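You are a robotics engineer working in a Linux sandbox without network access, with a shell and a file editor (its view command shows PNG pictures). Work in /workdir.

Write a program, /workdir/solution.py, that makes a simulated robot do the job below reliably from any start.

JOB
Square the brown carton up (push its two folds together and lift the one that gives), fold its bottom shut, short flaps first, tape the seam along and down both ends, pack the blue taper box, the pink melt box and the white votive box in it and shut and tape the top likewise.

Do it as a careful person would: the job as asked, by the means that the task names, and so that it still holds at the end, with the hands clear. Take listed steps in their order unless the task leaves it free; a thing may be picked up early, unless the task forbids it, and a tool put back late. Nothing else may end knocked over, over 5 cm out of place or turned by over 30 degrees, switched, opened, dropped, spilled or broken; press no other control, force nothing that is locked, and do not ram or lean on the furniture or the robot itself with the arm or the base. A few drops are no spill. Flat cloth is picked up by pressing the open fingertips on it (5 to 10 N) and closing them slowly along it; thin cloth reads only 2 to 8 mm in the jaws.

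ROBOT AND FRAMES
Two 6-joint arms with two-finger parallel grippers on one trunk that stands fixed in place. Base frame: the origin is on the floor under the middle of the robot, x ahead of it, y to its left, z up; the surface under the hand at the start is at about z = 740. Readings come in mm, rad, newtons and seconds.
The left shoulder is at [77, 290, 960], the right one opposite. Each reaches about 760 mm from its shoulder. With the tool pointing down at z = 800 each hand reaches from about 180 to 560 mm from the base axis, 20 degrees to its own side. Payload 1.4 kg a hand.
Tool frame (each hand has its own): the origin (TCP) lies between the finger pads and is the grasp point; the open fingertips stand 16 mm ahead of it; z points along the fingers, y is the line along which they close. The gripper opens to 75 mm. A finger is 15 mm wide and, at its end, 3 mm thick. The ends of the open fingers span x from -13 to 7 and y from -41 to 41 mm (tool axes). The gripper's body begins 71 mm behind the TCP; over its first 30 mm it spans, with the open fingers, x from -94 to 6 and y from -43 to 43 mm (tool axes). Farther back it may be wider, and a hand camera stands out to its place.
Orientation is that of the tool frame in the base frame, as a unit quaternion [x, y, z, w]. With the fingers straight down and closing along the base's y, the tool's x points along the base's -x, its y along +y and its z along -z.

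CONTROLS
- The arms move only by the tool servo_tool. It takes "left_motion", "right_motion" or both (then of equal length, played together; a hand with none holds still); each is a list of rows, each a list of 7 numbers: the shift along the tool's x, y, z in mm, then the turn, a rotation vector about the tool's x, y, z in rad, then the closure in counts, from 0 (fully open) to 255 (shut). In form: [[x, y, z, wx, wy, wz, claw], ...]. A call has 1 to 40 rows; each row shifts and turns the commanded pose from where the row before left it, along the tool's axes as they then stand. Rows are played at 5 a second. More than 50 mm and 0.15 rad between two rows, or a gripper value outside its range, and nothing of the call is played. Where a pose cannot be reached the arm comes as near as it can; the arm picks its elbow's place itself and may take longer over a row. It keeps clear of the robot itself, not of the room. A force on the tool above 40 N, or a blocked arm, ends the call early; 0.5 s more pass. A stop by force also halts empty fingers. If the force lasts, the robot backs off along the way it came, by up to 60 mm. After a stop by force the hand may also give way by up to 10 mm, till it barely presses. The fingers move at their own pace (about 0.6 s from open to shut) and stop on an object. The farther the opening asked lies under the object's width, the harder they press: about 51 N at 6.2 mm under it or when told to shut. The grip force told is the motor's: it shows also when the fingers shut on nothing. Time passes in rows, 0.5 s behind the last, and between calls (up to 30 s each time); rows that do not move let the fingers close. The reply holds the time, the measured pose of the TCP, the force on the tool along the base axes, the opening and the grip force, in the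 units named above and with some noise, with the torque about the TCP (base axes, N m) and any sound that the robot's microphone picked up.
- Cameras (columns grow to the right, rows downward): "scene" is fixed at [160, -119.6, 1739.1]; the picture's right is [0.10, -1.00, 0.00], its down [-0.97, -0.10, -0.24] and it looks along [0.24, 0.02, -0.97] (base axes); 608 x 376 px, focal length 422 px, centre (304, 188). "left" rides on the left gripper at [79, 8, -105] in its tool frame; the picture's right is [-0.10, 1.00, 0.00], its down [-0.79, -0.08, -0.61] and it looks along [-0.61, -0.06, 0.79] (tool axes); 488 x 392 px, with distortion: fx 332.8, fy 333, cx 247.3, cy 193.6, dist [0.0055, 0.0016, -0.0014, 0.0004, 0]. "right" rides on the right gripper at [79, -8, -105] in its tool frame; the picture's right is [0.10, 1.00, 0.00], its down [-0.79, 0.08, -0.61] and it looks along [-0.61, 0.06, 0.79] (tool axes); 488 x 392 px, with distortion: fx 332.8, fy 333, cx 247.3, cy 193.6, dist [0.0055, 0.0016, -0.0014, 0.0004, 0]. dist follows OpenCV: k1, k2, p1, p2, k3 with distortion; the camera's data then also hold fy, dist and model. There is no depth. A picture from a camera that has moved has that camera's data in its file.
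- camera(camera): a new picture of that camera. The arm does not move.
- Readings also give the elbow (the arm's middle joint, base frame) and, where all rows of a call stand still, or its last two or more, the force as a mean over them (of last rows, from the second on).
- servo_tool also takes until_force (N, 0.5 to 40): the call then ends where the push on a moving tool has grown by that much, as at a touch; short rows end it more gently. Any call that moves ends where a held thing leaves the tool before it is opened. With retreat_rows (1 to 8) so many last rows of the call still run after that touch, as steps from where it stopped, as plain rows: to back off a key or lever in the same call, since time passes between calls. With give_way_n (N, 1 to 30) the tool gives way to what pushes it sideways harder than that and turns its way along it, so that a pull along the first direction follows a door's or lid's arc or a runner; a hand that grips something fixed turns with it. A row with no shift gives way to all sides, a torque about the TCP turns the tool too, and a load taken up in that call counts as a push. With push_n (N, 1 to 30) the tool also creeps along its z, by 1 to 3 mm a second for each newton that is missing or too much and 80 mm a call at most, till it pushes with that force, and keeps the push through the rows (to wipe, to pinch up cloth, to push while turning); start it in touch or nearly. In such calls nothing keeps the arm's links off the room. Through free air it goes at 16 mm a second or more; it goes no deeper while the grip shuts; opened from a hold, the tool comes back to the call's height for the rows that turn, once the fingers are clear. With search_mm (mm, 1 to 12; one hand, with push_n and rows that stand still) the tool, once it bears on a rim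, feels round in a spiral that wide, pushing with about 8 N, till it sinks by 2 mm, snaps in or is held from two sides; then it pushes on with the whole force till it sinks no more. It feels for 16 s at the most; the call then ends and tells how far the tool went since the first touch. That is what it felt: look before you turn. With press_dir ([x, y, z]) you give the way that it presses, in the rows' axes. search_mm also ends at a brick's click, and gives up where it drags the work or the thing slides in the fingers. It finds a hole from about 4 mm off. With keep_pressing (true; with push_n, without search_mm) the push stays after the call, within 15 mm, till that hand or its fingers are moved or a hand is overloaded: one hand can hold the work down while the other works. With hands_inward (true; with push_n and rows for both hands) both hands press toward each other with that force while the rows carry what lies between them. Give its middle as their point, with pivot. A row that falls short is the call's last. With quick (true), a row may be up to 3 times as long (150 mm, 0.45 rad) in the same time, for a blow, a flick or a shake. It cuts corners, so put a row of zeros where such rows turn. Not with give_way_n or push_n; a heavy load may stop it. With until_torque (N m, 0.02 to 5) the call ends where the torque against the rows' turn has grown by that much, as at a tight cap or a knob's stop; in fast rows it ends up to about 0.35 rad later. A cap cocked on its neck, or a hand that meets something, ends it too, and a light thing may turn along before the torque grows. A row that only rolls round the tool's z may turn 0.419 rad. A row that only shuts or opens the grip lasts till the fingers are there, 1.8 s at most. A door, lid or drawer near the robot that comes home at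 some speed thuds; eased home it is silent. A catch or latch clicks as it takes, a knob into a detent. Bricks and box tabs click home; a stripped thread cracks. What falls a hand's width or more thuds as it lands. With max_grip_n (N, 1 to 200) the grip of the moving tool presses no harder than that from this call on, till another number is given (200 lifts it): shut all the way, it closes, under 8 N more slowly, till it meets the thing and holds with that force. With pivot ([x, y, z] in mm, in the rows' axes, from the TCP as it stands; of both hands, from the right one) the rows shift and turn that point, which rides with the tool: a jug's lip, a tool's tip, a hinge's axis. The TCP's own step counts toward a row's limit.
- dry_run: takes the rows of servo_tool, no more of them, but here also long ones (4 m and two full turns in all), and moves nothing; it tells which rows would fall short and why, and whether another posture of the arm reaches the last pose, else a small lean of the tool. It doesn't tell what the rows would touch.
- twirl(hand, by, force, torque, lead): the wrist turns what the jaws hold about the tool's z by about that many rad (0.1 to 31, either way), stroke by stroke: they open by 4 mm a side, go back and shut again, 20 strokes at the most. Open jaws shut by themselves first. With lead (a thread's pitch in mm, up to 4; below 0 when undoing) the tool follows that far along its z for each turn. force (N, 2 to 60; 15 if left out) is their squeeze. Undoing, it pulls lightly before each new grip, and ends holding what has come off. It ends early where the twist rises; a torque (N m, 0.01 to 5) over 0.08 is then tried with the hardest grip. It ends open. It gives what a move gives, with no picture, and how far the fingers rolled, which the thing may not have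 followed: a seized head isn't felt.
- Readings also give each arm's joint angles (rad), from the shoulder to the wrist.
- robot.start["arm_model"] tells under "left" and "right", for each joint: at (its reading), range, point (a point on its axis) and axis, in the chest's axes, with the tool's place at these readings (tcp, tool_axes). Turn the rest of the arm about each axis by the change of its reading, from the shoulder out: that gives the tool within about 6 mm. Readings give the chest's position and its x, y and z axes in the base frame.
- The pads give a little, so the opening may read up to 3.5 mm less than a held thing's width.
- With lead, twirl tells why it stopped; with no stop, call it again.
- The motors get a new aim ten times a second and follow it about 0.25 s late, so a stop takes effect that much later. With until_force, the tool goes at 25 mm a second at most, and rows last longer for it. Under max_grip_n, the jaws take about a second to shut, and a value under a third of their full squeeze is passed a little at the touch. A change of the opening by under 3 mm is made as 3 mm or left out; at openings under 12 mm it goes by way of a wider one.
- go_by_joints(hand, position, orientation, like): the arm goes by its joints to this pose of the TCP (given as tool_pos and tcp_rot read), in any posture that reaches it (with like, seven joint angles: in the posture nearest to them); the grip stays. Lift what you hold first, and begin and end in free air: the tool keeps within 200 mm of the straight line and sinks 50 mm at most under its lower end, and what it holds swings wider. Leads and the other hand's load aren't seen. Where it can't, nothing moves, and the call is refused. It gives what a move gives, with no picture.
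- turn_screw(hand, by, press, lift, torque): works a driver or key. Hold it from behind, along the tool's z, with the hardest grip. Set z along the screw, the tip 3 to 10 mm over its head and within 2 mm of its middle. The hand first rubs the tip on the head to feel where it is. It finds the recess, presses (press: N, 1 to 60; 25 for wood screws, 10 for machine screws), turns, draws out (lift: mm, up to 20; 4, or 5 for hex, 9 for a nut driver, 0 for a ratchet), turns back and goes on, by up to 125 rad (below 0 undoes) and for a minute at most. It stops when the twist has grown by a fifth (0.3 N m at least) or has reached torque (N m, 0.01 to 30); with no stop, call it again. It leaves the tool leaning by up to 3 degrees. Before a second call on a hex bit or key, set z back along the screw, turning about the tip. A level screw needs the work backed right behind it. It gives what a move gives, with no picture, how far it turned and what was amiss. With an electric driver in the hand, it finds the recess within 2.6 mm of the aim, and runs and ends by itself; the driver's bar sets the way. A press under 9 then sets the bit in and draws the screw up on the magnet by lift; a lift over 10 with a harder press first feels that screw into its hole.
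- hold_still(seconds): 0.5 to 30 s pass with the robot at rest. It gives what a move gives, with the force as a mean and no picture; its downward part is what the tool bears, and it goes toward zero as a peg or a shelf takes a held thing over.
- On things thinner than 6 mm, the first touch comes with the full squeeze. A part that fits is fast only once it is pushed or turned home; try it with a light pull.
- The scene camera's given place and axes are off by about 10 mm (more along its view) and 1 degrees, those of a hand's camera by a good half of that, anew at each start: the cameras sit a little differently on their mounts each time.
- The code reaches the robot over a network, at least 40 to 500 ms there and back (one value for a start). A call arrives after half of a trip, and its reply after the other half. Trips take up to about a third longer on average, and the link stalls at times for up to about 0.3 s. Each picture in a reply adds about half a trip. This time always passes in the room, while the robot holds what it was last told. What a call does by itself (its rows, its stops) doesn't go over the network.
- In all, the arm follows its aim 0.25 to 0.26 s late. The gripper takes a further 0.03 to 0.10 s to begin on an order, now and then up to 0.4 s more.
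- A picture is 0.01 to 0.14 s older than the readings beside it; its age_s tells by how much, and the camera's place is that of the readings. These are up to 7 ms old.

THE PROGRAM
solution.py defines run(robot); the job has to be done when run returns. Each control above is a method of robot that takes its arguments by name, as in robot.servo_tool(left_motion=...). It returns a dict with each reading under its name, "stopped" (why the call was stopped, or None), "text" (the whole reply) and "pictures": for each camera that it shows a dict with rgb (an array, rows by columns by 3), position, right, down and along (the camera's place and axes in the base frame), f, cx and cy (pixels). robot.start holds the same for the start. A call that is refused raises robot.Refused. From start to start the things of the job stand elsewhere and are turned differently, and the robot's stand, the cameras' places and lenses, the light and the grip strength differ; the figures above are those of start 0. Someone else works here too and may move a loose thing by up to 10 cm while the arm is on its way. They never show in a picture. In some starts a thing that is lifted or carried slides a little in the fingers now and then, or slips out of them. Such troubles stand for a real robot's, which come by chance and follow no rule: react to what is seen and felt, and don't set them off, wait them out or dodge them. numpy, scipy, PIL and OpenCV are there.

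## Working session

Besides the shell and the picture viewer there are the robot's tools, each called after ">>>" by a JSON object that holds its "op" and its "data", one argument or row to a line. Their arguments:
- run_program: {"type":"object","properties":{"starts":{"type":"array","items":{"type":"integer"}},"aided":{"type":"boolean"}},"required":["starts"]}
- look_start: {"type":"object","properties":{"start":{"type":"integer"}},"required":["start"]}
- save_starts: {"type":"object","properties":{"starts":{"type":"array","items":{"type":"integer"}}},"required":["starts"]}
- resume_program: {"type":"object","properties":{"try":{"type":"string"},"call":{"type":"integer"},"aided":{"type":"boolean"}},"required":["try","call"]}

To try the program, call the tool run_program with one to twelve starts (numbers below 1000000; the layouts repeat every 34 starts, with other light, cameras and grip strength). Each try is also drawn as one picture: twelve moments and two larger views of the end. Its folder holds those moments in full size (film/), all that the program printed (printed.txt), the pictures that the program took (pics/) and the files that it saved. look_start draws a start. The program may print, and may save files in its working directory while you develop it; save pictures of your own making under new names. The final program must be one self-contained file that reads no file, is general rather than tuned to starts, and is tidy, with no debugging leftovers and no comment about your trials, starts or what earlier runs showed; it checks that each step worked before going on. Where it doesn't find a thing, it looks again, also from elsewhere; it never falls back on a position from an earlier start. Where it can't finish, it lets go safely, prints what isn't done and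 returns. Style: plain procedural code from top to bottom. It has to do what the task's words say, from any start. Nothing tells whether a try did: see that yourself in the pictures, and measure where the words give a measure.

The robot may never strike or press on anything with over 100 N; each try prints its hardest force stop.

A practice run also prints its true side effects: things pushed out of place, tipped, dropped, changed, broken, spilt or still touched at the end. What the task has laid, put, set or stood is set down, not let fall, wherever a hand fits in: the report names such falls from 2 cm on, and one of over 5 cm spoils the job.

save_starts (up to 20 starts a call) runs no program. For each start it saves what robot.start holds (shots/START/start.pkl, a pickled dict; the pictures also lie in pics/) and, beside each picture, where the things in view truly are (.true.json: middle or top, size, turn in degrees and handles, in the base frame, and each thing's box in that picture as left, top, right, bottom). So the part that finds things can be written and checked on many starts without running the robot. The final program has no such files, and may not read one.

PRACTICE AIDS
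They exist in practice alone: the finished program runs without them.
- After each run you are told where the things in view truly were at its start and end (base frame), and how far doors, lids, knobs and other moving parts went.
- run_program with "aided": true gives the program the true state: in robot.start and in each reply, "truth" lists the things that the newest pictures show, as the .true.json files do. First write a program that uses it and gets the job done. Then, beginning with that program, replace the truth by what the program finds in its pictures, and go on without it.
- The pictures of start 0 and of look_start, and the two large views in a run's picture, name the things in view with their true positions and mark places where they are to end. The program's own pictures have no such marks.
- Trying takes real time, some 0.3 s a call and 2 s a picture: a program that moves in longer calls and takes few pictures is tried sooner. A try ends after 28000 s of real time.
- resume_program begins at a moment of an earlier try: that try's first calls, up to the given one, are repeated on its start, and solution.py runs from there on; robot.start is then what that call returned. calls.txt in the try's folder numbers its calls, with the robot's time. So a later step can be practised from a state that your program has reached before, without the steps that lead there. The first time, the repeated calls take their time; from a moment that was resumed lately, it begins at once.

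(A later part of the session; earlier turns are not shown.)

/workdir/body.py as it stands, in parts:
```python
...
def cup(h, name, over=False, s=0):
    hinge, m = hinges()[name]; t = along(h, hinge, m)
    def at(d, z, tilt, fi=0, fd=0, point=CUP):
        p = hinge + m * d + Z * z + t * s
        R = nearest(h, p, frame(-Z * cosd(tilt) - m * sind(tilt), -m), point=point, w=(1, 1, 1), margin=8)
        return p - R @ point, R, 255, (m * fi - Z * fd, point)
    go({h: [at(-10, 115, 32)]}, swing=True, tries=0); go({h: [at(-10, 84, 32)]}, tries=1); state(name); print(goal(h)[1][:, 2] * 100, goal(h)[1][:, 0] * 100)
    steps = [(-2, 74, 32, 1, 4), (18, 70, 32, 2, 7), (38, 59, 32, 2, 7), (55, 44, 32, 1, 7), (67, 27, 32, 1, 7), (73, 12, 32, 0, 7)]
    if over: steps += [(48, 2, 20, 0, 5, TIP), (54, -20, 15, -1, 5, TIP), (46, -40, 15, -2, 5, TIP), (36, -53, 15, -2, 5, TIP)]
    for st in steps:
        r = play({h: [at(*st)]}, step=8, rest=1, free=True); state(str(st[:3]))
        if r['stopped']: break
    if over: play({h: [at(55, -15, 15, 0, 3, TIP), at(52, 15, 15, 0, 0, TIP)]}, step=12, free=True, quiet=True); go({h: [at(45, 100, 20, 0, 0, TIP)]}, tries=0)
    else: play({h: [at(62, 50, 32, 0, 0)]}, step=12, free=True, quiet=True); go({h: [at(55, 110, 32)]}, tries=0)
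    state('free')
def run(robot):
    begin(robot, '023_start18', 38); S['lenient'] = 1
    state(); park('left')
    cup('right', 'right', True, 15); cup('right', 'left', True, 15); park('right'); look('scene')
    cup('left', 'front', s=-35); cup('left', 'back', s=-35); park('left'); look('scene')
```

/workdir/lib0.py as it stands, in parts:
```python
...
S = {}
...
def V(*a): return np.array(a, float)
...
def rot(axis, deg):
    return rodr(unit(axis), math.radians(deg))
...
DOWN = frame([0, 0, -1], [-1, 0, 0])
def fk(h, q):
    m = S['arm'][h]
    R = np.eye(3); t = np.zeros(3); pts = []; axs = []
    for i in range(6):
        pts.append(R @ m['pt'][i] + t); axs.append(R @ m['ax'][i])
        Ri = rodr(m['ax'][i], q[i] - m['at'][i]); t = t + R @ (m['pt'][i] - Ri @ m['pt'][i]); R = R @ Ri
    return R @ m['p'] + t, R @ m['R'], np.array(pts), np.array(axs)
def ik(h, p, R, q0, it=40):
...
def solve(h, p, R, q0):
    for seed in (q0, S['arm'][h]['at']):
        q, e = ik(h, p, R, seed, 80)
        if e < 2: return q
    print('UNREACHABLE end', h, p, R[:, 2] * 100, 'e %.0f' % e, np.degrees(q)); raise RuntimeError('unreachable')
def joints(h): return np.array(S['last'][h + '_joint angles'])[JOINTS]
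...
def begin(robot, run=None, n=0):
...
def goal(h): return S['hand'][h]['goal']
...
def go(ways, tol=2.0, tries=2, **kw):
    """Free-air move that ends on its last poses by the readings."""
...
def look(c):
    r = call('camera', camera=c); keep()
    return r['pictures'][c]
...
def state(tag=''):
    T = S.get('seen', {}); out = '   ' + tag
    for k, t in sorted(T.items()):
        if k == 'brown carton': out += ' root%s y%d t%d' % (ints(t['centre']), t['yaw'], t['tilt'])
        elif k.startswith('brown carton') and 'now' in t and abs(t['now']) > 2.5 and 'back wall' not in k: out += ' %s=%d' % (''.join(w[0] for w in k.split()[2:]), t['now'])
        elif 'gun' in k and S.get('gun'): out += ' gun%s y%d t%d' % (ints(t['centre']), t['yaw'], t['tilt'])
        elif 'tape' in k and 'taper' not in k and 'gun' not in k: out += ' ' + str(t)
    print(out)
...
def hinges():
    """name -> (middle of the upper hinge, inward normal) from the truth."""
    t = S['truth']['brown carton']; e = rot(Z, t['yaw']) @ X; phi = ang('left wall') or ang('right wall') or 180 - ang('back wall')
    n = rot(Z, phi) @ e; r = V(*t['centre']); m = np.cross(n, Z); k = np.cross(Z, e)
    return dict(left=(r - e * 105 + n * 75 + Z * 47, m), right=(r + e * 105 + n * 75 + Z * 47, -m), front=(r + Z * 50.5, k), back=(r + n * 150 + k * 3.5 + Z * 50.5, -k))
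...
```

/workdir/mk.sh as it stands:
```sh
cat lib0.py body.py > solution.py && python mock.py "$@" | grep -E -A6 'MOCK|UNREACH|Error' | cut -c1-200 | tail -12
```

```bash
cd /workdir
cat >> lib0.py <<'EOF'
def outline(h, q, held=()):
    """Points on the hand, the wrist and the forearm, with their radii."""
    p, R, pts, axs = fk(h, q); w = 37.5 * (1 - S['hand'][h]['claw'] / 255)
    hand = [(x, s * (w + y), z, r) for s in (-1, 1) for x, y, z, r in ((-3, 0, 8, 10), (-15, 3, -20, 22), (-15, 12, -55, 25), (-50, 12, -60, 25), (-80, 15, -62, 20))]
    hand += [(-44, 0, -110, 45), (-44, 0, -170, 45), (40, 0, -120, 12), (93, 0, -118, 22), *held]
    hand = np.array(hand, float); arm = [pts[2] + (pts[3] - pts[2]) * t for t in (0.3, 0.55, 0.8, 1)] + [pts[4]]
    return np.vstack([p + hand[:, :3] @ R.T, arm]), np.r_[hand[:, 3], [45] * 5]
def clearance(h, q, blocks, held=()):
    P, r = outline(h, q, held); gap = P[:, 2] - 740
    for c, e, half, top in blocks:
        d = P - c; out = np.column_stack([np.abs(d @ e) - half[0], np.abs(d @ np.cross(Z, e)) - half[1], P[:, 2] - top])
        gap = np.minimum(gap, np.linalg.norm(np.maximum(out, 0), axis=1) + np.minimum(out.max(1), 0))
    return (gap - r).min()
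def raised(h, q, dz):
    p, R = fk(h, q)[:2]; q1, e = ik(h, p + Z * dz, R, q)
    if e < 1: return q1
    q1 = q.copy()
    for k in range(12):
        pp, RR, pts, axs = fk(h, q1); J = np.cross(axs, pp - pts).T[:, :3]
        q1[:3] += np.linalg.solve(J.T @ J + 100 * np.eye(3), J.T @ (p + Z * dz - pp)) * 0.7
    rng = S['arm'][h]['rng']
    return np.clip(q1, rng[:, 0] + 0.05, rng[:, 1] - 0.05)
def travel(h, p, R, claw=None, blocks=None, held=(), want=25, tries=1):
    if blocks is None: blocks = S['blocks']()
    qa = joints(h); qb = solve(h, p, R, qa); ends = [min(want, clearance(h, q, blocks, held) - 3) for q in (qa, qb)]; best = None
    for up, down in sorted(((a, b) for a in range(0, 281, 40) for b in range(0, 281, 40)), key=sum):
        qs = [qa, raised(h, qa, up), raised(h, qb, down), qb]
        gap = min(clearance(h, qs[1] + (qs[2] - qs[1]) * t, blocks, held) - min(want, ends[0] + 100 * t + up, ends[1] + 100 * (1 - t) + down) for t in np.linspace(0, 1, 21))
        if best is None or gap > best[0]: best = gap, qs, up, down
        if gap >= 0: break
    if best[0] < 0: print('TRAVEL tight', best[0])
    way = [fk(h, q)[:2] for q, keep_it in zip(best[1][1:3], best[2:]) if keep_it]
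    return go({h: way + [(p, R, claw)]}, swing=True, tries=tries)
def park(h):
    travel(h, V(300, 330 if h == 'left' else -330, 1060), rot(Y, -20) @ DOWN, tries=0)
def carton_block():
    H = hinges(); c = (H['front'][0] + H['back'][0]) / 2
    return [(c, np.cross(H['front'][1], Z), (118, 88), 993), (V(60, 0, 0), X, (100, 500), 870)]
S['blocks'] = carton_block
EOF
python - <<'EOF'
s=open('/workdir/body.py').read()
s=s.replace("go({h: [at(-10, 115, 32)]}, swing=True, tries=0); go({h: [at(-10, 84, 32)]}, tries=1); state(name); print(goal(h)[1][:, 2] * 100, goal(h)[1][:, 0] * 100)","travel(h, *at(-10, 100, 32)[:3], tries=0); go({h: [at(-10, 84, 32)]}, tries=1); state(name)")
s=s[:s.index('def run(robot)')]+'''
def run(robot):
    begin(robot, '030_start18', 109); S['lenient'] = 1
    state()
    cup('left', 'front', s=-25); cup('left', 'back', s=-25); park('left'); look('scene'); state()
'''
open('/workdir/body.py','w').write(s)
EOF
sh mk.sh 030 109
```

```text
MOCK OK, time 46
```

```bash
cd /workdir; ls; ls runs | tail -5
```

```text
an1.py
an2.py
body.py
body_flaps.py
body_gun.py
cam.py
kin.py
lay.py
lg.py
lib0.py
mk.sh
mock.py
mont.py
pics
runs
shots
show.py
solution.py
start0
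t1.py
t2.py
t3.py
view
038_start18
039_start18
040_start18
041_start18
042_start18
```

```bash
cd /workdir; cat lib0.py; cat body.py
```

```text
import math, time, json, pickle, os
import numpy as np
import cv2
from scipy.spatial.transform import Rotation as Rot
np.set_printoptions(precision=1, suppress=True, linewidth=160)
S = {}
LOG = []
HANDS = ('left', 'right')
JOINTS = [0, 1, 3, 4, 5, 6]
X, Y, Z = np.eye(3)
def V(*a): return np.array(a, float)
def unit(v):
    v = np.asarray(v, float); return v / np.linalg.norm(v)
def frame(z, x):
    z = unit(z); x = np.asarray(x, float); x = unit(x - z * (x @ z))
    return np.column_stack([x, np.cross(z, x), z])
def rodr(a, t):
    K = np.array([[0, -a[2], a[1]], [a[2], 0, -a[0]], [-a[1], a[0], 0]])
    return np.eye(3) + math.sin(t) * K + (1 - math.cos(t)) * K @ K
def rot(axis, deg):
    return rodr(unit(axis), math.radians(deg))
def rotvec(R): return Rot.from_matrix(R).as_rotvec()
DOWN = frame([0, 0, -1], [-1, 0, 0])
def fk(h, q):
    m = S['arm'][h]
    R = np.eye(3); t = np.zeros(3); pts = []; axs = []
    for i in range(6):
        pts.append(R @ m['pt'][i] + t); axs.append(R @ m['ax'][i])
        Ri = rodr(m['ax'][i], q[i] - m['at'][i]); t = t + R @ (m['pt'][i] - Ri @ m['pt'][i]); R = R @ Ri
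    return R @ m['p'] + t, R @ m['R'], np.array(pts), np.array(axs)
def ik(h, p, R, q0, it=40):
    m = S['arm'][h]
    q = np.array(q0, float)
    for k in range(it):
        pp, RR, pts, axs = fk(h, q)
        e = np.r_[p - pp, 200 * rotvec(R @ RR.T)]
        if np.linalg.norm(e) < 0.1: break
        Jm = np.vstack([np.cross(axs, pp - pts).T, 200 * axs.T])
        dq = np.linalg.solve(Jm.T @ Jm + 30 * np.eye(6), Jm.T @ e)
        dq *= min(1, 0.4 / np.abs(dq).max())
        q = np.clip(q + dq, m['rng'][:, 0] + 0.02, m['rng'][:, 1] - 0.02)
    return q, np.linalg.norm(e)
def solve(h, p, R, q0):
    for seed in (q0, S['arm'][h]['at']):
        q, e = ik(h, p, R, seed, 80)
        if e < 2: return q
    print('UNREACHABLE end', h, p, R[:, 2] * 100, 'e %.0f' % e, np.degrees(q)); raise RuntimeError('unreachable')
def joints(h): return np.array(S['last'][h + '_joint angles'])[JOINTS]
def pose(h):
    r = S['last']
    return np.array(r[h + '_tool_pos'], float), Rot.from_quat(r[h + '_tcp_rot']).as_matrix()
LAG = np.radians([0.4, 1.0, 1.05, 1.3, 1.0, 0.85])
STIFF = np.array([80, 80, 80, 10, 10, 10.0])
def begin(robot, run=None, n=0):
    S['robot'] = robot; S['last'] = robot.start
    S['arm'] = {}; S['n'] = n; S['states'] = {}
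    if isinstance(robot.start.get('truth'), list): S['seen'] = S['truth'] = {t['name']: t for t in robot.start['truth']}
    if run:
        old = pickle.load(open('/workdir/runs/%s/states.pkl' % run, 'rb'))
        S['arm'] = old['arm']; S['states'] = {k: v for k, v in old['states'].items() if k <= n}
        S['hand'], S['mem'] = pickle.loads(S['states'][max(S['states'])])
        S['truth'] = {**(S['mem'].get('truth') or {}), **S.get('truth', {})}
        if 'left_tool_pos' not in S['last']: call('hold_still', seconds=0.5)
        return
    d = robot.start
    c = np.array(d['chest position']); S['hand'] = {}; S['mem'] = {}
    for h in HANDS:
        m = d['arm_model'][h]
        S['arm'][h] = dict(at=np.array(m['at'])[JOINTS], rng=np.array(m['range'])[JOINTS], pt=np.array(m['point'])[JOINTS] + c,
                           ax=np.array([unit(a) for a in np.array(m['axis'])[JOINTS]]), p=np.array(m['tcp']) + c, R=np.array(m['tool_axes']).T)
        S['hand'][h] = dict(side=np.zeros(6), claw=0, load=None)
        resync(h)
def keep():
    S['mem']['last'] = {k: v for k, v in S['last'].items() if k not in ('pictures', 'arm_model')}; S['mem']['truth'] = S.get('truth')
    S['states'][S['n']] = pickle.dumps((S['hand'], S['mem']))
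    pickle.dump(dict(states=S['states'], arm=S['arm']), open('states.pkl', 'wb')); pickle.dump(LOG, open('log.pkl', 'wb'))
def call(name, **kw):
    r = getattr(S['robot'], name)(**kw); S['n'] += 1
    if 'left_tool_pos' in r: S['last'] = r
    if isinstance(r.get('truth'), list):
        S['seen'] = {t['name']: t for t in r['truth']}; S['truth'] = {**S.get('truth', {}), **S['seen']}
    return r
def notes(r):
    return ' | '.join(l for l in r['text'].split('\n') if not (l.startswith(('left_', 'right_', 'time_s', 'chest', 'left joints', 'right joints', 'truth'))))
def between(a, b, t):
    return a[0] + (b[0] - a[0]) * t, a[1] @ Rot.from_rotvec(rotvec(a[1].T @ b[1]) * t).as_matrix()
def order(h, q, side, force=None):
    """The pose to command so that the soft joints come to q (and the tool pushes with force)."""
    load = S['hand'][h]['load']
    p, R, pts, axs = fk(h, q)
    tau = np.zeros(6)
    if load is not None: tau += np.cross(axs, p + R @ load[1] - pts) @ Z * load[0] / 1000
    if force is not None: tau += np.cross(axs, p + R @ force[1] - pts) @ force[0] / 1000
    rng = S['arm'][h]['rng']
    return fk(h, np.clip(q + LAG * side + tau / STIFF, rng[:, 0] + 0.005, rng[:, 1] - 0.005))[:2]
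def blend(a, b, t):
    if a is None and b is None: return None
    a = a or (0 * b[0], b[1]); b = b or (0 * a[0], a[1])
    return a[0] + (b[0] - a[0]) * t, a[1] + (b[1] - a[1]) * t
def resync(h):
    H = S['hand'][h]
    H['q'] = joints(h); H['goal'] = fk(h, H['q'])[:2]; H['aim'] = order(h, H['q'], H['side'], H.get('force'))
def goal(h): return S['hand'][h]['goal']
def spans(a, b, step, turn):
    return max(1, int(math.ceil(max(np.linalg.norm(a[0] - b[0]) / step, np.linalg.norm(rotvec(a[1].T @ b[1])) / turn) - 1e-6)))
def play(ways, step=30, turn=0.11, quiet=False, free=False, rest=0, swing=False, **kw):
    """ways: hand -> list of (p, R, claw, force); all of the same length"""
    hs = list(ways); seq = {}
    for h in hs:
        H = S['hand'][h]
        if free: resync(h)
        seq[h] = [dict(goal=H['goal'], aim=H['aim'], q=H['q'], side=H['side'], claw=H['claw'], force=H.get('force'))]
    for i in range(len(ways[hs[0]])):
        to = {}
        for h in hs:
            p, R, c, f = (list(ways[h][i]) + [None] * 3)[:4]
            a = seq[h][-1]
            to[h] = (a['goal'][0] if p is None else np.asarray(p, float), a['goal'][1] if R is None else R, a['claw'] if c is None else c, f)
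        m = max(spans(seq[h][-1]['goal'], to[h], step, turn) for h in hs)
        frm = {h: seq[h][-1]['goal'] for h in hs}; f0 = {h: seq[h][-1]['force'] for h in hs}
        if swing:
            qa = {h: seq[h][-1]['q'] for h in hs}; qb = {h: solve(h, *to[h][:2], qa[h]) for h in hs}
            m = max(m, *(int(np.abs(qb[h] - qa[h]).max() / (1.3 * turn)) for h in hs))
        for k in range(m):
            nxt = {}
            for h in hs:
                a = seq[h][-1]
                g = fk(h, qa[h] + (qb[h] - qa[h]) * (k + 1) / m)[:2] if swing else between(frm[h], to[h], (k + 1) / m)
                q, e = ik(h, *g, a['q'])
                if e > 2:
                    print('UNREACHABLE', h, 'way', i, 'row', k, 'of', m, g[0], g[1][:, 2] * 100, 'e %.0f' % e, np.degrees(q)); raise RuntimeError('unreachable')
                side = np.clip(a['side'] + (q - a['q']) / 0.003, -1, 1)
                f = blend(f0[h], to[h][3], (k + 1) / m)
                nxt[h] = dict(goal=g, q=q, side=side, claw=to[h][2], force=f, aim=order(h, q, side, f))
            parts = max(spans(seq[h][-1]['aim'], nxt[h]['aim'], 48, 0.145) for h in hs)
            for h in hs:
                a = seq[h][-1]
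                seq[h] += [dict(nxt[h], aim=between(a['aim'], nxt[h]['aim'], (j + 1) / parts)) for j in range(parts)]
    for h in hs: seq[h] += [seq[h][-1]] * rest
    total = len(seq[hs[0]]) - 1
    for i in range(0, total, 40):
        args = {}
        for h in hs:
            part = seq[h][i:i + 41]
            args[h + '_motion'] = [[*(a['aim'][1].T @ (b['aim'][0] - a['aim'][0])).tolist(), *rotvec(a['aim'][1].T @ b['aim'][1]).tolist(), b['claw']] for a, b in zip(part, part[1:])]
        r = call('servo_tool', **args, **kw)
        short = 'out of reach' in r['text']
        for h in hs:
            S['hand'][h].update(seq[h][min(i + 40, total)])
            if r['stopped'] or short or 'push_n' in kw or 'give_way_n' in kw: resync(h)
            if 'is now the measured' in r['text']: S['hand'][h].update(aim=pose(h), side=np.zeros(6), force=None)
            LOG.append(dict(h=h, qd=seq[h][min(i + 40, total)]['q'], side=S['hand'][h]['side'], q=joints(h), F=r[h + '_ft_force'], M=r[h + '_moment'], stopped=r['stopped'], n=S['n']))
        keep()
        if r['stopped'] or short: break
    if not quiet or notes(r):
        out = '#%d' % S['n']
        for h in hs:
            q, Q = pose(h); p, R = seq[h][-1]['goal']
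            out += ' %s %s e%s r%s F%s w%.0f' % (h[0].upper(), ints(p), ints(q - p), ints(np.degrees(rotvec(Q @ R.T))), ints(r[h + '_ft_force']), r[h + '_gripper_width'])
        print(out, notes(r))
    if short and not S.get('lenient'): raise RuntimeError('short')
    return r
def ints(v): return '(' + ','.join('%d' % round(a) for a in v) + ')'
def move(h, p=None, R=None, claw=None, **kw):
    return play({h: [(p, R, claw)]}, **kw)
def go(ways, tol=2.0, tries=2, **kw):
    """Free-air move that ends on its last poses by the readings."""
    r = play(ways, free=True, rest=1, quiet=True, **kw)
    ends = {h: goal(h) for h in ways}
    for k in range(tries):
        off = {h: [ends[h]] for h in ways if np.linalg.norm(pose(h)[0] - ends[h][0]) > tol or np.linalg.norm(rotvec(pose(h)[1].T @ ends[h][1])) > tol / 100}
        if not off or notes(r): break
        r = play(off, free=True, rest=1, quiet=True)
    return r
TIP = V(-3, 0, 16)
def push(p, R, f=None, claw=None):
    return (*tip(p, R), claw, None if f is None else (np.asarray(f, float), TIP))
def tip(p, R):
    """Tool pose that puts the fingertips at p."""
    return np.asarray(p, float) - R @ V(-3, 0, 16), R
def grip(h, claw, n=4, **kw):
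    return play({h: [(None, None, claw)] * n}, **kw)
def look(c):
    r = call('camera', camera=c); keep()
    return r['pictures'][c]
def aim(h, target, direction, dist, xdir):
    """Tool pose whose camera sees target from dist along direction in the free upper half of its picture."""
    s = 1 if h == 'left' else -1
    R = frame(direction, xdir) @ frame([-0.40, -0.04 * s, 0.92], [1, 0, 0]).T
    return np.asarray(target, float) - unit(direction) * dist - R @ V(79, 8 * s, -105), R
def tell(*names):
    for n in names:
        for k, t in (S['truth'] or {}).items():
            if n in k: print('   T', k.replace('brown carton', 'bc'), {a: b for a, b in t.items() if a in ('centre', 'top', 'yaw', 'tilt', 'now', 'handles', 'axis')})
def state(tag=''):
    T = S.get('seen', {}); out = '   ' + tag
    for k, t in sorted(T.items()):
        if k == 'brown carton': out += ' root%s y%d t%d' % (ints(t['centre']), t['yaw'], t['tilt'])
        elif k.startswith('brown carton') and 'now' in t and abs(t['now']) > 2.5 and 'back wall' not in k: out += ' %s=%d' % (''.join(w[0] for w in k.split()[2:]), t['now'])
        elif 'gun' in k and S.get('gun'): out += ' gun%s y%d t%d' % (ints(t['centre']), t['yaw'], t['tilt'])
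        elif 'tape' in k and 'taper' not in k and 'gun' not in k: out += ' ' + str(t)
    print(out)
def ang(n): return S['truth'].get('brown carton ' + n, {}).get('now')
def dry(ways):
    args = {}
    for h, way in ways.items():
        a = S['hand'][h]['aim']; rows = []
        for b in way:
            rows.append([*(a[1].T @ (b[0] - a[0])).tolist(), *rotvec(a[1].T @ b[1]).tolist(), S['hand'][h]['claw']]); a = b
        args[h + '_motion'] = rows
    r = S['robot'].dry_run(**args); S['n'] += 1
    return r['text']
def tipat(h):
    p, R = pose(h); return p + R @ TIP
def settle(h, p, R, tol=1.0, tries=5, log=False):
    """Creeps onto a pose by the readings, from one side for each joint."""
    H = S['hand'][h]
    for k in range(tries):
        now = pose(h); err = np.linalg.norm(now[0] + now[1] @ TIP - p - R @ TIP)
        if log: print('      settle', (now[0] + now[1] @ TIP - p - R @ TIP), np.degrees(rotvec(now[1] @ R.T)))
        if err < tol: break
        q0 = joints(h); q, e = ik(h, p, R, q0)
        q = q + q0 - ik(h, *now, q0)[0]
        d = q - q0
        d[np.abs(d) < np.radians([0.08, 0.08, 0.08, 0.15, 0.15, 0.4])] = 0
        side = np.where(d == 0, H['side'], H['side'] + 0.7 * (np.sign(d) - H['side']))
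        a = order(h, q0, H['side']); b = order(h, q0 + 0.9 * d, side)
        rows = []
        for j in range(2):
            u, w = between(a, b, j / 2), between(a, b, (j + 1) / 2)
            rows.append([*(u[1].T @ (w[0] - u[0])).tolist(), *rotvec(u[1].T @ w[1]).tolist(), H['claw']])
        call('servo_tool', **{h + '_motion': rows + [[0] * 6 + [H['claw']]]})
        moved = (joints(h) - q0) * np.sign(d) > np.maximum(0.25 * np.abs(d), np.radians(0.06))
        H['side'] = np.where(moved, np.sign(d), np.clip(side + 0.9 * d / LAG, -1, 1))
        resync(h)
    keep()
def cosd(a): return math.cos(math.radians(a))
def sind(a): return math.sin(math.radians(a))
def side_pose(h, c, e, psi, out=0, f=0, g=30, claw=0, cam=1):
    m = -e if h == 'left' else e
    a = np.cross(Z, e); rho = Z * cosd(psi) - a * sind(psi)
    R = frame(-m * cosd(g) - rho * sind(g), cam * rho)
    return push(c + m * (108.5 + out), R, -m * f, claw)
def both(*rows):
    return {h: [side_pose(h, *r) for r in rows] for h in HANDS}
def lying():
    t = S['truth']['brown carton']; e = rot(Z, t['yaw']) @ X; a = np.cross(Z, e); phi = ang('left wall') or ang('right wall') or 180 - ang('back wall')
    return V(*t['centre']) + Z * (3.5 + 150 * sind(phi)) + e * 150 * cosd(phi) - a * 50.5, e
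def standing():
    t = S['truth']['brown carton']; e = rot(Z, t['yaw']) @ X; n = np.cross(Z, e); phi = ang('left wall') or ang('right wall') or 180 - ang('back wall')
    return V(*t['centre']) + n * (1.75 + 75 * sind(phi)) + e * 75 * cosd(phi), e, n
def lean(h, p, tilt, x, az=None):
    """Fingers leaning away from the shoulder, tool x as near x as it goes."""
    d = unit((p - S['arm'][h]['pt'][0]) * [1, 1, 0]) if az is None else az
    return frame(d * sind(tilt) - Z * cosd(tilt), x)
from scipy.optimize import least_squares
def nearest(h, p, R, point=TIP, w=(1, 1, 0.5), margin=8):
    """The orientation nearest to R in which the arm brings a point of the tool to p; w weighs the turns about the tool's axes."""
    m = S['arm'][h]; lo, hi = m['rng'][:, 0] + np.radians(margin + V(0, 0, 10, 0, 0, 0)), m['rng'][:, 1] - math.radians(margin)
    W = 40 * np.diag(w) @ R.T
    def miss(q):
        pp, RR = fk(h, q)[:2]
        return np.r_[pp + RR @ point - p, W @ rotvec(RR @ R.T)]
    def slope(q):
        pp, RR, pts, axs = fk(h, q)
        return np.vstack([np.cross(axs, pp + RR @ point - pts).T, W @ axs.T])
    q = m['at'].copy(); q[5] = 0; d = p - m['pt'][0]; now = fk(h, q)
    q[0] += math.atan2(d[1], d[0]) - math.atan2(*(now[0] - m['pt'][0])[1::-1])
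    fit = least_squares(miss, np.clip(q, lo, hi), slope, bounds=(lo, hi), xtol=1e-3, ftol=1e-4, max_nfev=60)
    return fk(h, fit.x)[1]
def hinges():
    """name -> (middle of the upper hinge, inward normal) from the truth."""
    t = S['truth']['brown carton']; e = rot(Z, t['yaw']) @ X; phi = ang('left wall') or ang('right wall') or 180 - ang('back wall')
    n = rot(Z, phi) @ e; r = V(*t['centre']); m = np.cross(n, Z); k = np.cross(Z, e)
    return dict(left=(r - e * 105 + n * 75 + Z * 47, m), right=(r + e * 105 + n * 75 + Z * 47, -m), front=(r + Z * 50.5, k), back=(r + n * 150 + k * 3.5 + Z * 50.5, -k))
def pinch_pose(h, hinge, m, b, r=60, s=0, skew=None):
    d = Z * cosd(b) + m * sind(b); t = np.cross(Z, m)
    if t @ (hinge - S['arm'][h]['pt'][0]) < 0: t = -t
    p = hinge + d * r + t * s
    return p, frame(-d * cosd(skew) + t * sind(skew), -t)
def park(h):
    sg = 1 if h == 'left' else -1
    q = S['hand'][h]['q'].copy(); q[1] -= 0.15
    go({h: [fk(h, q)[:2], (V(300, 330 * sg, 1060), rot(Y, -20) @ DOWN)]}, swing=True, tries=0)
def along(h, hinge, m):
    t = np.cross(Z, m)
    return t if t @ (hinge - S['arm'][h]['pt'][0]) > 0 else -t
def outline(h, q, held=()):
    """Points on the hand, the wrist and the forearm, with their radii."""
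    p, R, pts, axs = fk(h, q); w = 37.5 * (1 - S['hand'][h]['claw'] / 255)
    hand = [(x, s * (w + y), z, r) for s in (-1, 1) for x, y, z, r in ((-3, 0, 8, 10), (-15, 3, -20, 22), (-15, 12, -55, 25), (-50, 12, -60, 25), (-80, 15, -62, 20))]
    hand += [(-44, 0, -110, 45), (-44, 0, -170, 45), (40, 0, -120, 12), (93, 0, -118, 22), *held]
    hand = np.array(hand, float); arm = [pts[2] + (pts[3] - pts[2]) * t for t in (0.3, 0.55, 0.8, 1)] + [pts[4]]
    return np.vstack([p + hand[:, :3] @ R.T, arm]), np.r_[hand[:, 3], [45] * 5]
def clearance(h, q, blocks, held=()):
    P, r = outline(h, q, held); gap = P[:, 2] - 740
    for c, e, half, top in blocks:
        d = P - c; out = np.column_stack([np.abs(d @ e) - half[0], np.abs(d @ np.cross(Z, e)) - half[1], P[:, 2] - top])
        gap = np.minimum(gap, np.linalg.norm(np.maximum(out, 0), axis=1) + np.minimum(out.max(1), 0))
    return (gap - r).min()
def raised(h, q, dz):
    p, R = fk(h, q)[:2]; q1, e = ik(h, p + Z * dz, R, q)
    if e < 1: return q1
    q1 = q.copy()
    for k in range(12):
        pp, RR, pts, axs = fk(h, q1); J = np.cross(axs, pp - pts).T[:, :3]
        q1[:3] += np.linalg.solve(J.T @ J + 100 * np.eye(3), J.T @ (p + Z * dz - pp)) * 0.7
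    rng = S['arm'][h]['rng']
    return np.clip(q1, rng[:, 0] + 0.05, rng[:, 1] - 0.05)
def travel(h, p, R, claw=None, blocks=None, held=(), want=25, tries=1):
    if blocks is None: blocks = S['blocks']()
    qa = joints(h); qb = solve(h, p, R, qa); ends = [min(want, clearance(h, q, blocks, held) - 3) for q in (qa, qb)]; best = None
    for up, down in sorted(((a, b) for a in range(0, 281, 40) for b in range(0, 281, 40)), key=sum):
        qs = [qa, raised(h, qa, up), raised(h, qb, down), qb]
        gap = min(clearance(h, qs[1] + (qs[2] - qs[1]) * t, blocks, held) - min(want, ends[0] + 100 * t + up, ends[1] + 100 * (1 - t) + down) for t in np.linspace(0, 1, 21))
        if best is None or gap > best[0]: best = gap, qs, up, down
        if gap >= 0: break
    if best[0] < 0: print('TRAVEL tight', best[0])
    way = [fk(h, q)[:2] for q, keep_it in zip(best[1][1:3], best[2:]) if keep_it]
    return go({h: way + [(p, R, claw)]}, swing=True, tries=tries)
def park(h):
    travel(h, V(300, 330 if h == 'left' else -330, 1060), rot(Y, -20) @ DOWN, tries=0)
def carton_block():
    H = hinges(); c = (H['front'][0] + H['back'][0]) / 2
    return [(c, np.cross(H['front'][1], Z), (118, 88), 993), (V(60, 0, 0), X, (100, 500), 870)]
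S['blocks'] = carton_block
CUP = V(-43, 0, -24)
def cup(h, name, over=False, s=0):
    hinge, m = hinges()[name]; t = along(h, hinge, m)
    def at(d, z, tilt, fi=0, fd=0, point=CUP):
        p = hinge + m * d + Z * z + t * s
        R = nearest(h, p, frame(-Z * cosd(tilt) - m * sind(tilt), -m), point=point, w=(1, 1, 1), margin=8)
        return p - R @ point, R, 255, (m * fi - Z * fd, point)
    travel(h, *at(-10, 100, 32)[:3], tries=0); go({h: [at(-10, 84, 32)]}, tries=1); state(name)
    steps = [(-2, 74, 32, 1, 4), (18, 70, 32, 2, 7), (38, 59, 32, 2, 7), (55, 44, 32, 1, 7), (67, 27, 32, 1, 7), (73, 12, 32, 0, 7)]
    if over: steps += [(48, 2, 20, 0, 5, TIP), (54, -20, 15, -1, 5, TIP), (46, -40, 15, -2, 5, TIP), (36, -53, 15, -2, 5, TIP)]
    for st in steps:
        r = play({h: [at(*st)]}, step=8, rest=1, free=True); state(str(st[:3]))
        if r['stopped']: break
    if over: play({h: [at(55, -15, 15, 0, 3, TIP), at(52, 15, 15, 0, 0, TIP)]}, step=12, free=True, quiet=True); go({h: [at(45, 100, 20, 0, 0, TIP)]}, tries=0)
    else: play({h: [at(62, 50, 32, 0, 0)]}, step=12, free=True, quiet=True); go({h: [at(55, 110, 32)]}, tries=0)
    state('free')

def run(robot):
    begin(robot, '030_start18', 109); S['lenient'] = 1
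    state()
    cup('left', 'front', s=-25); cup('left', 'back', s=-25); park('left'); look('scene'); state()
```

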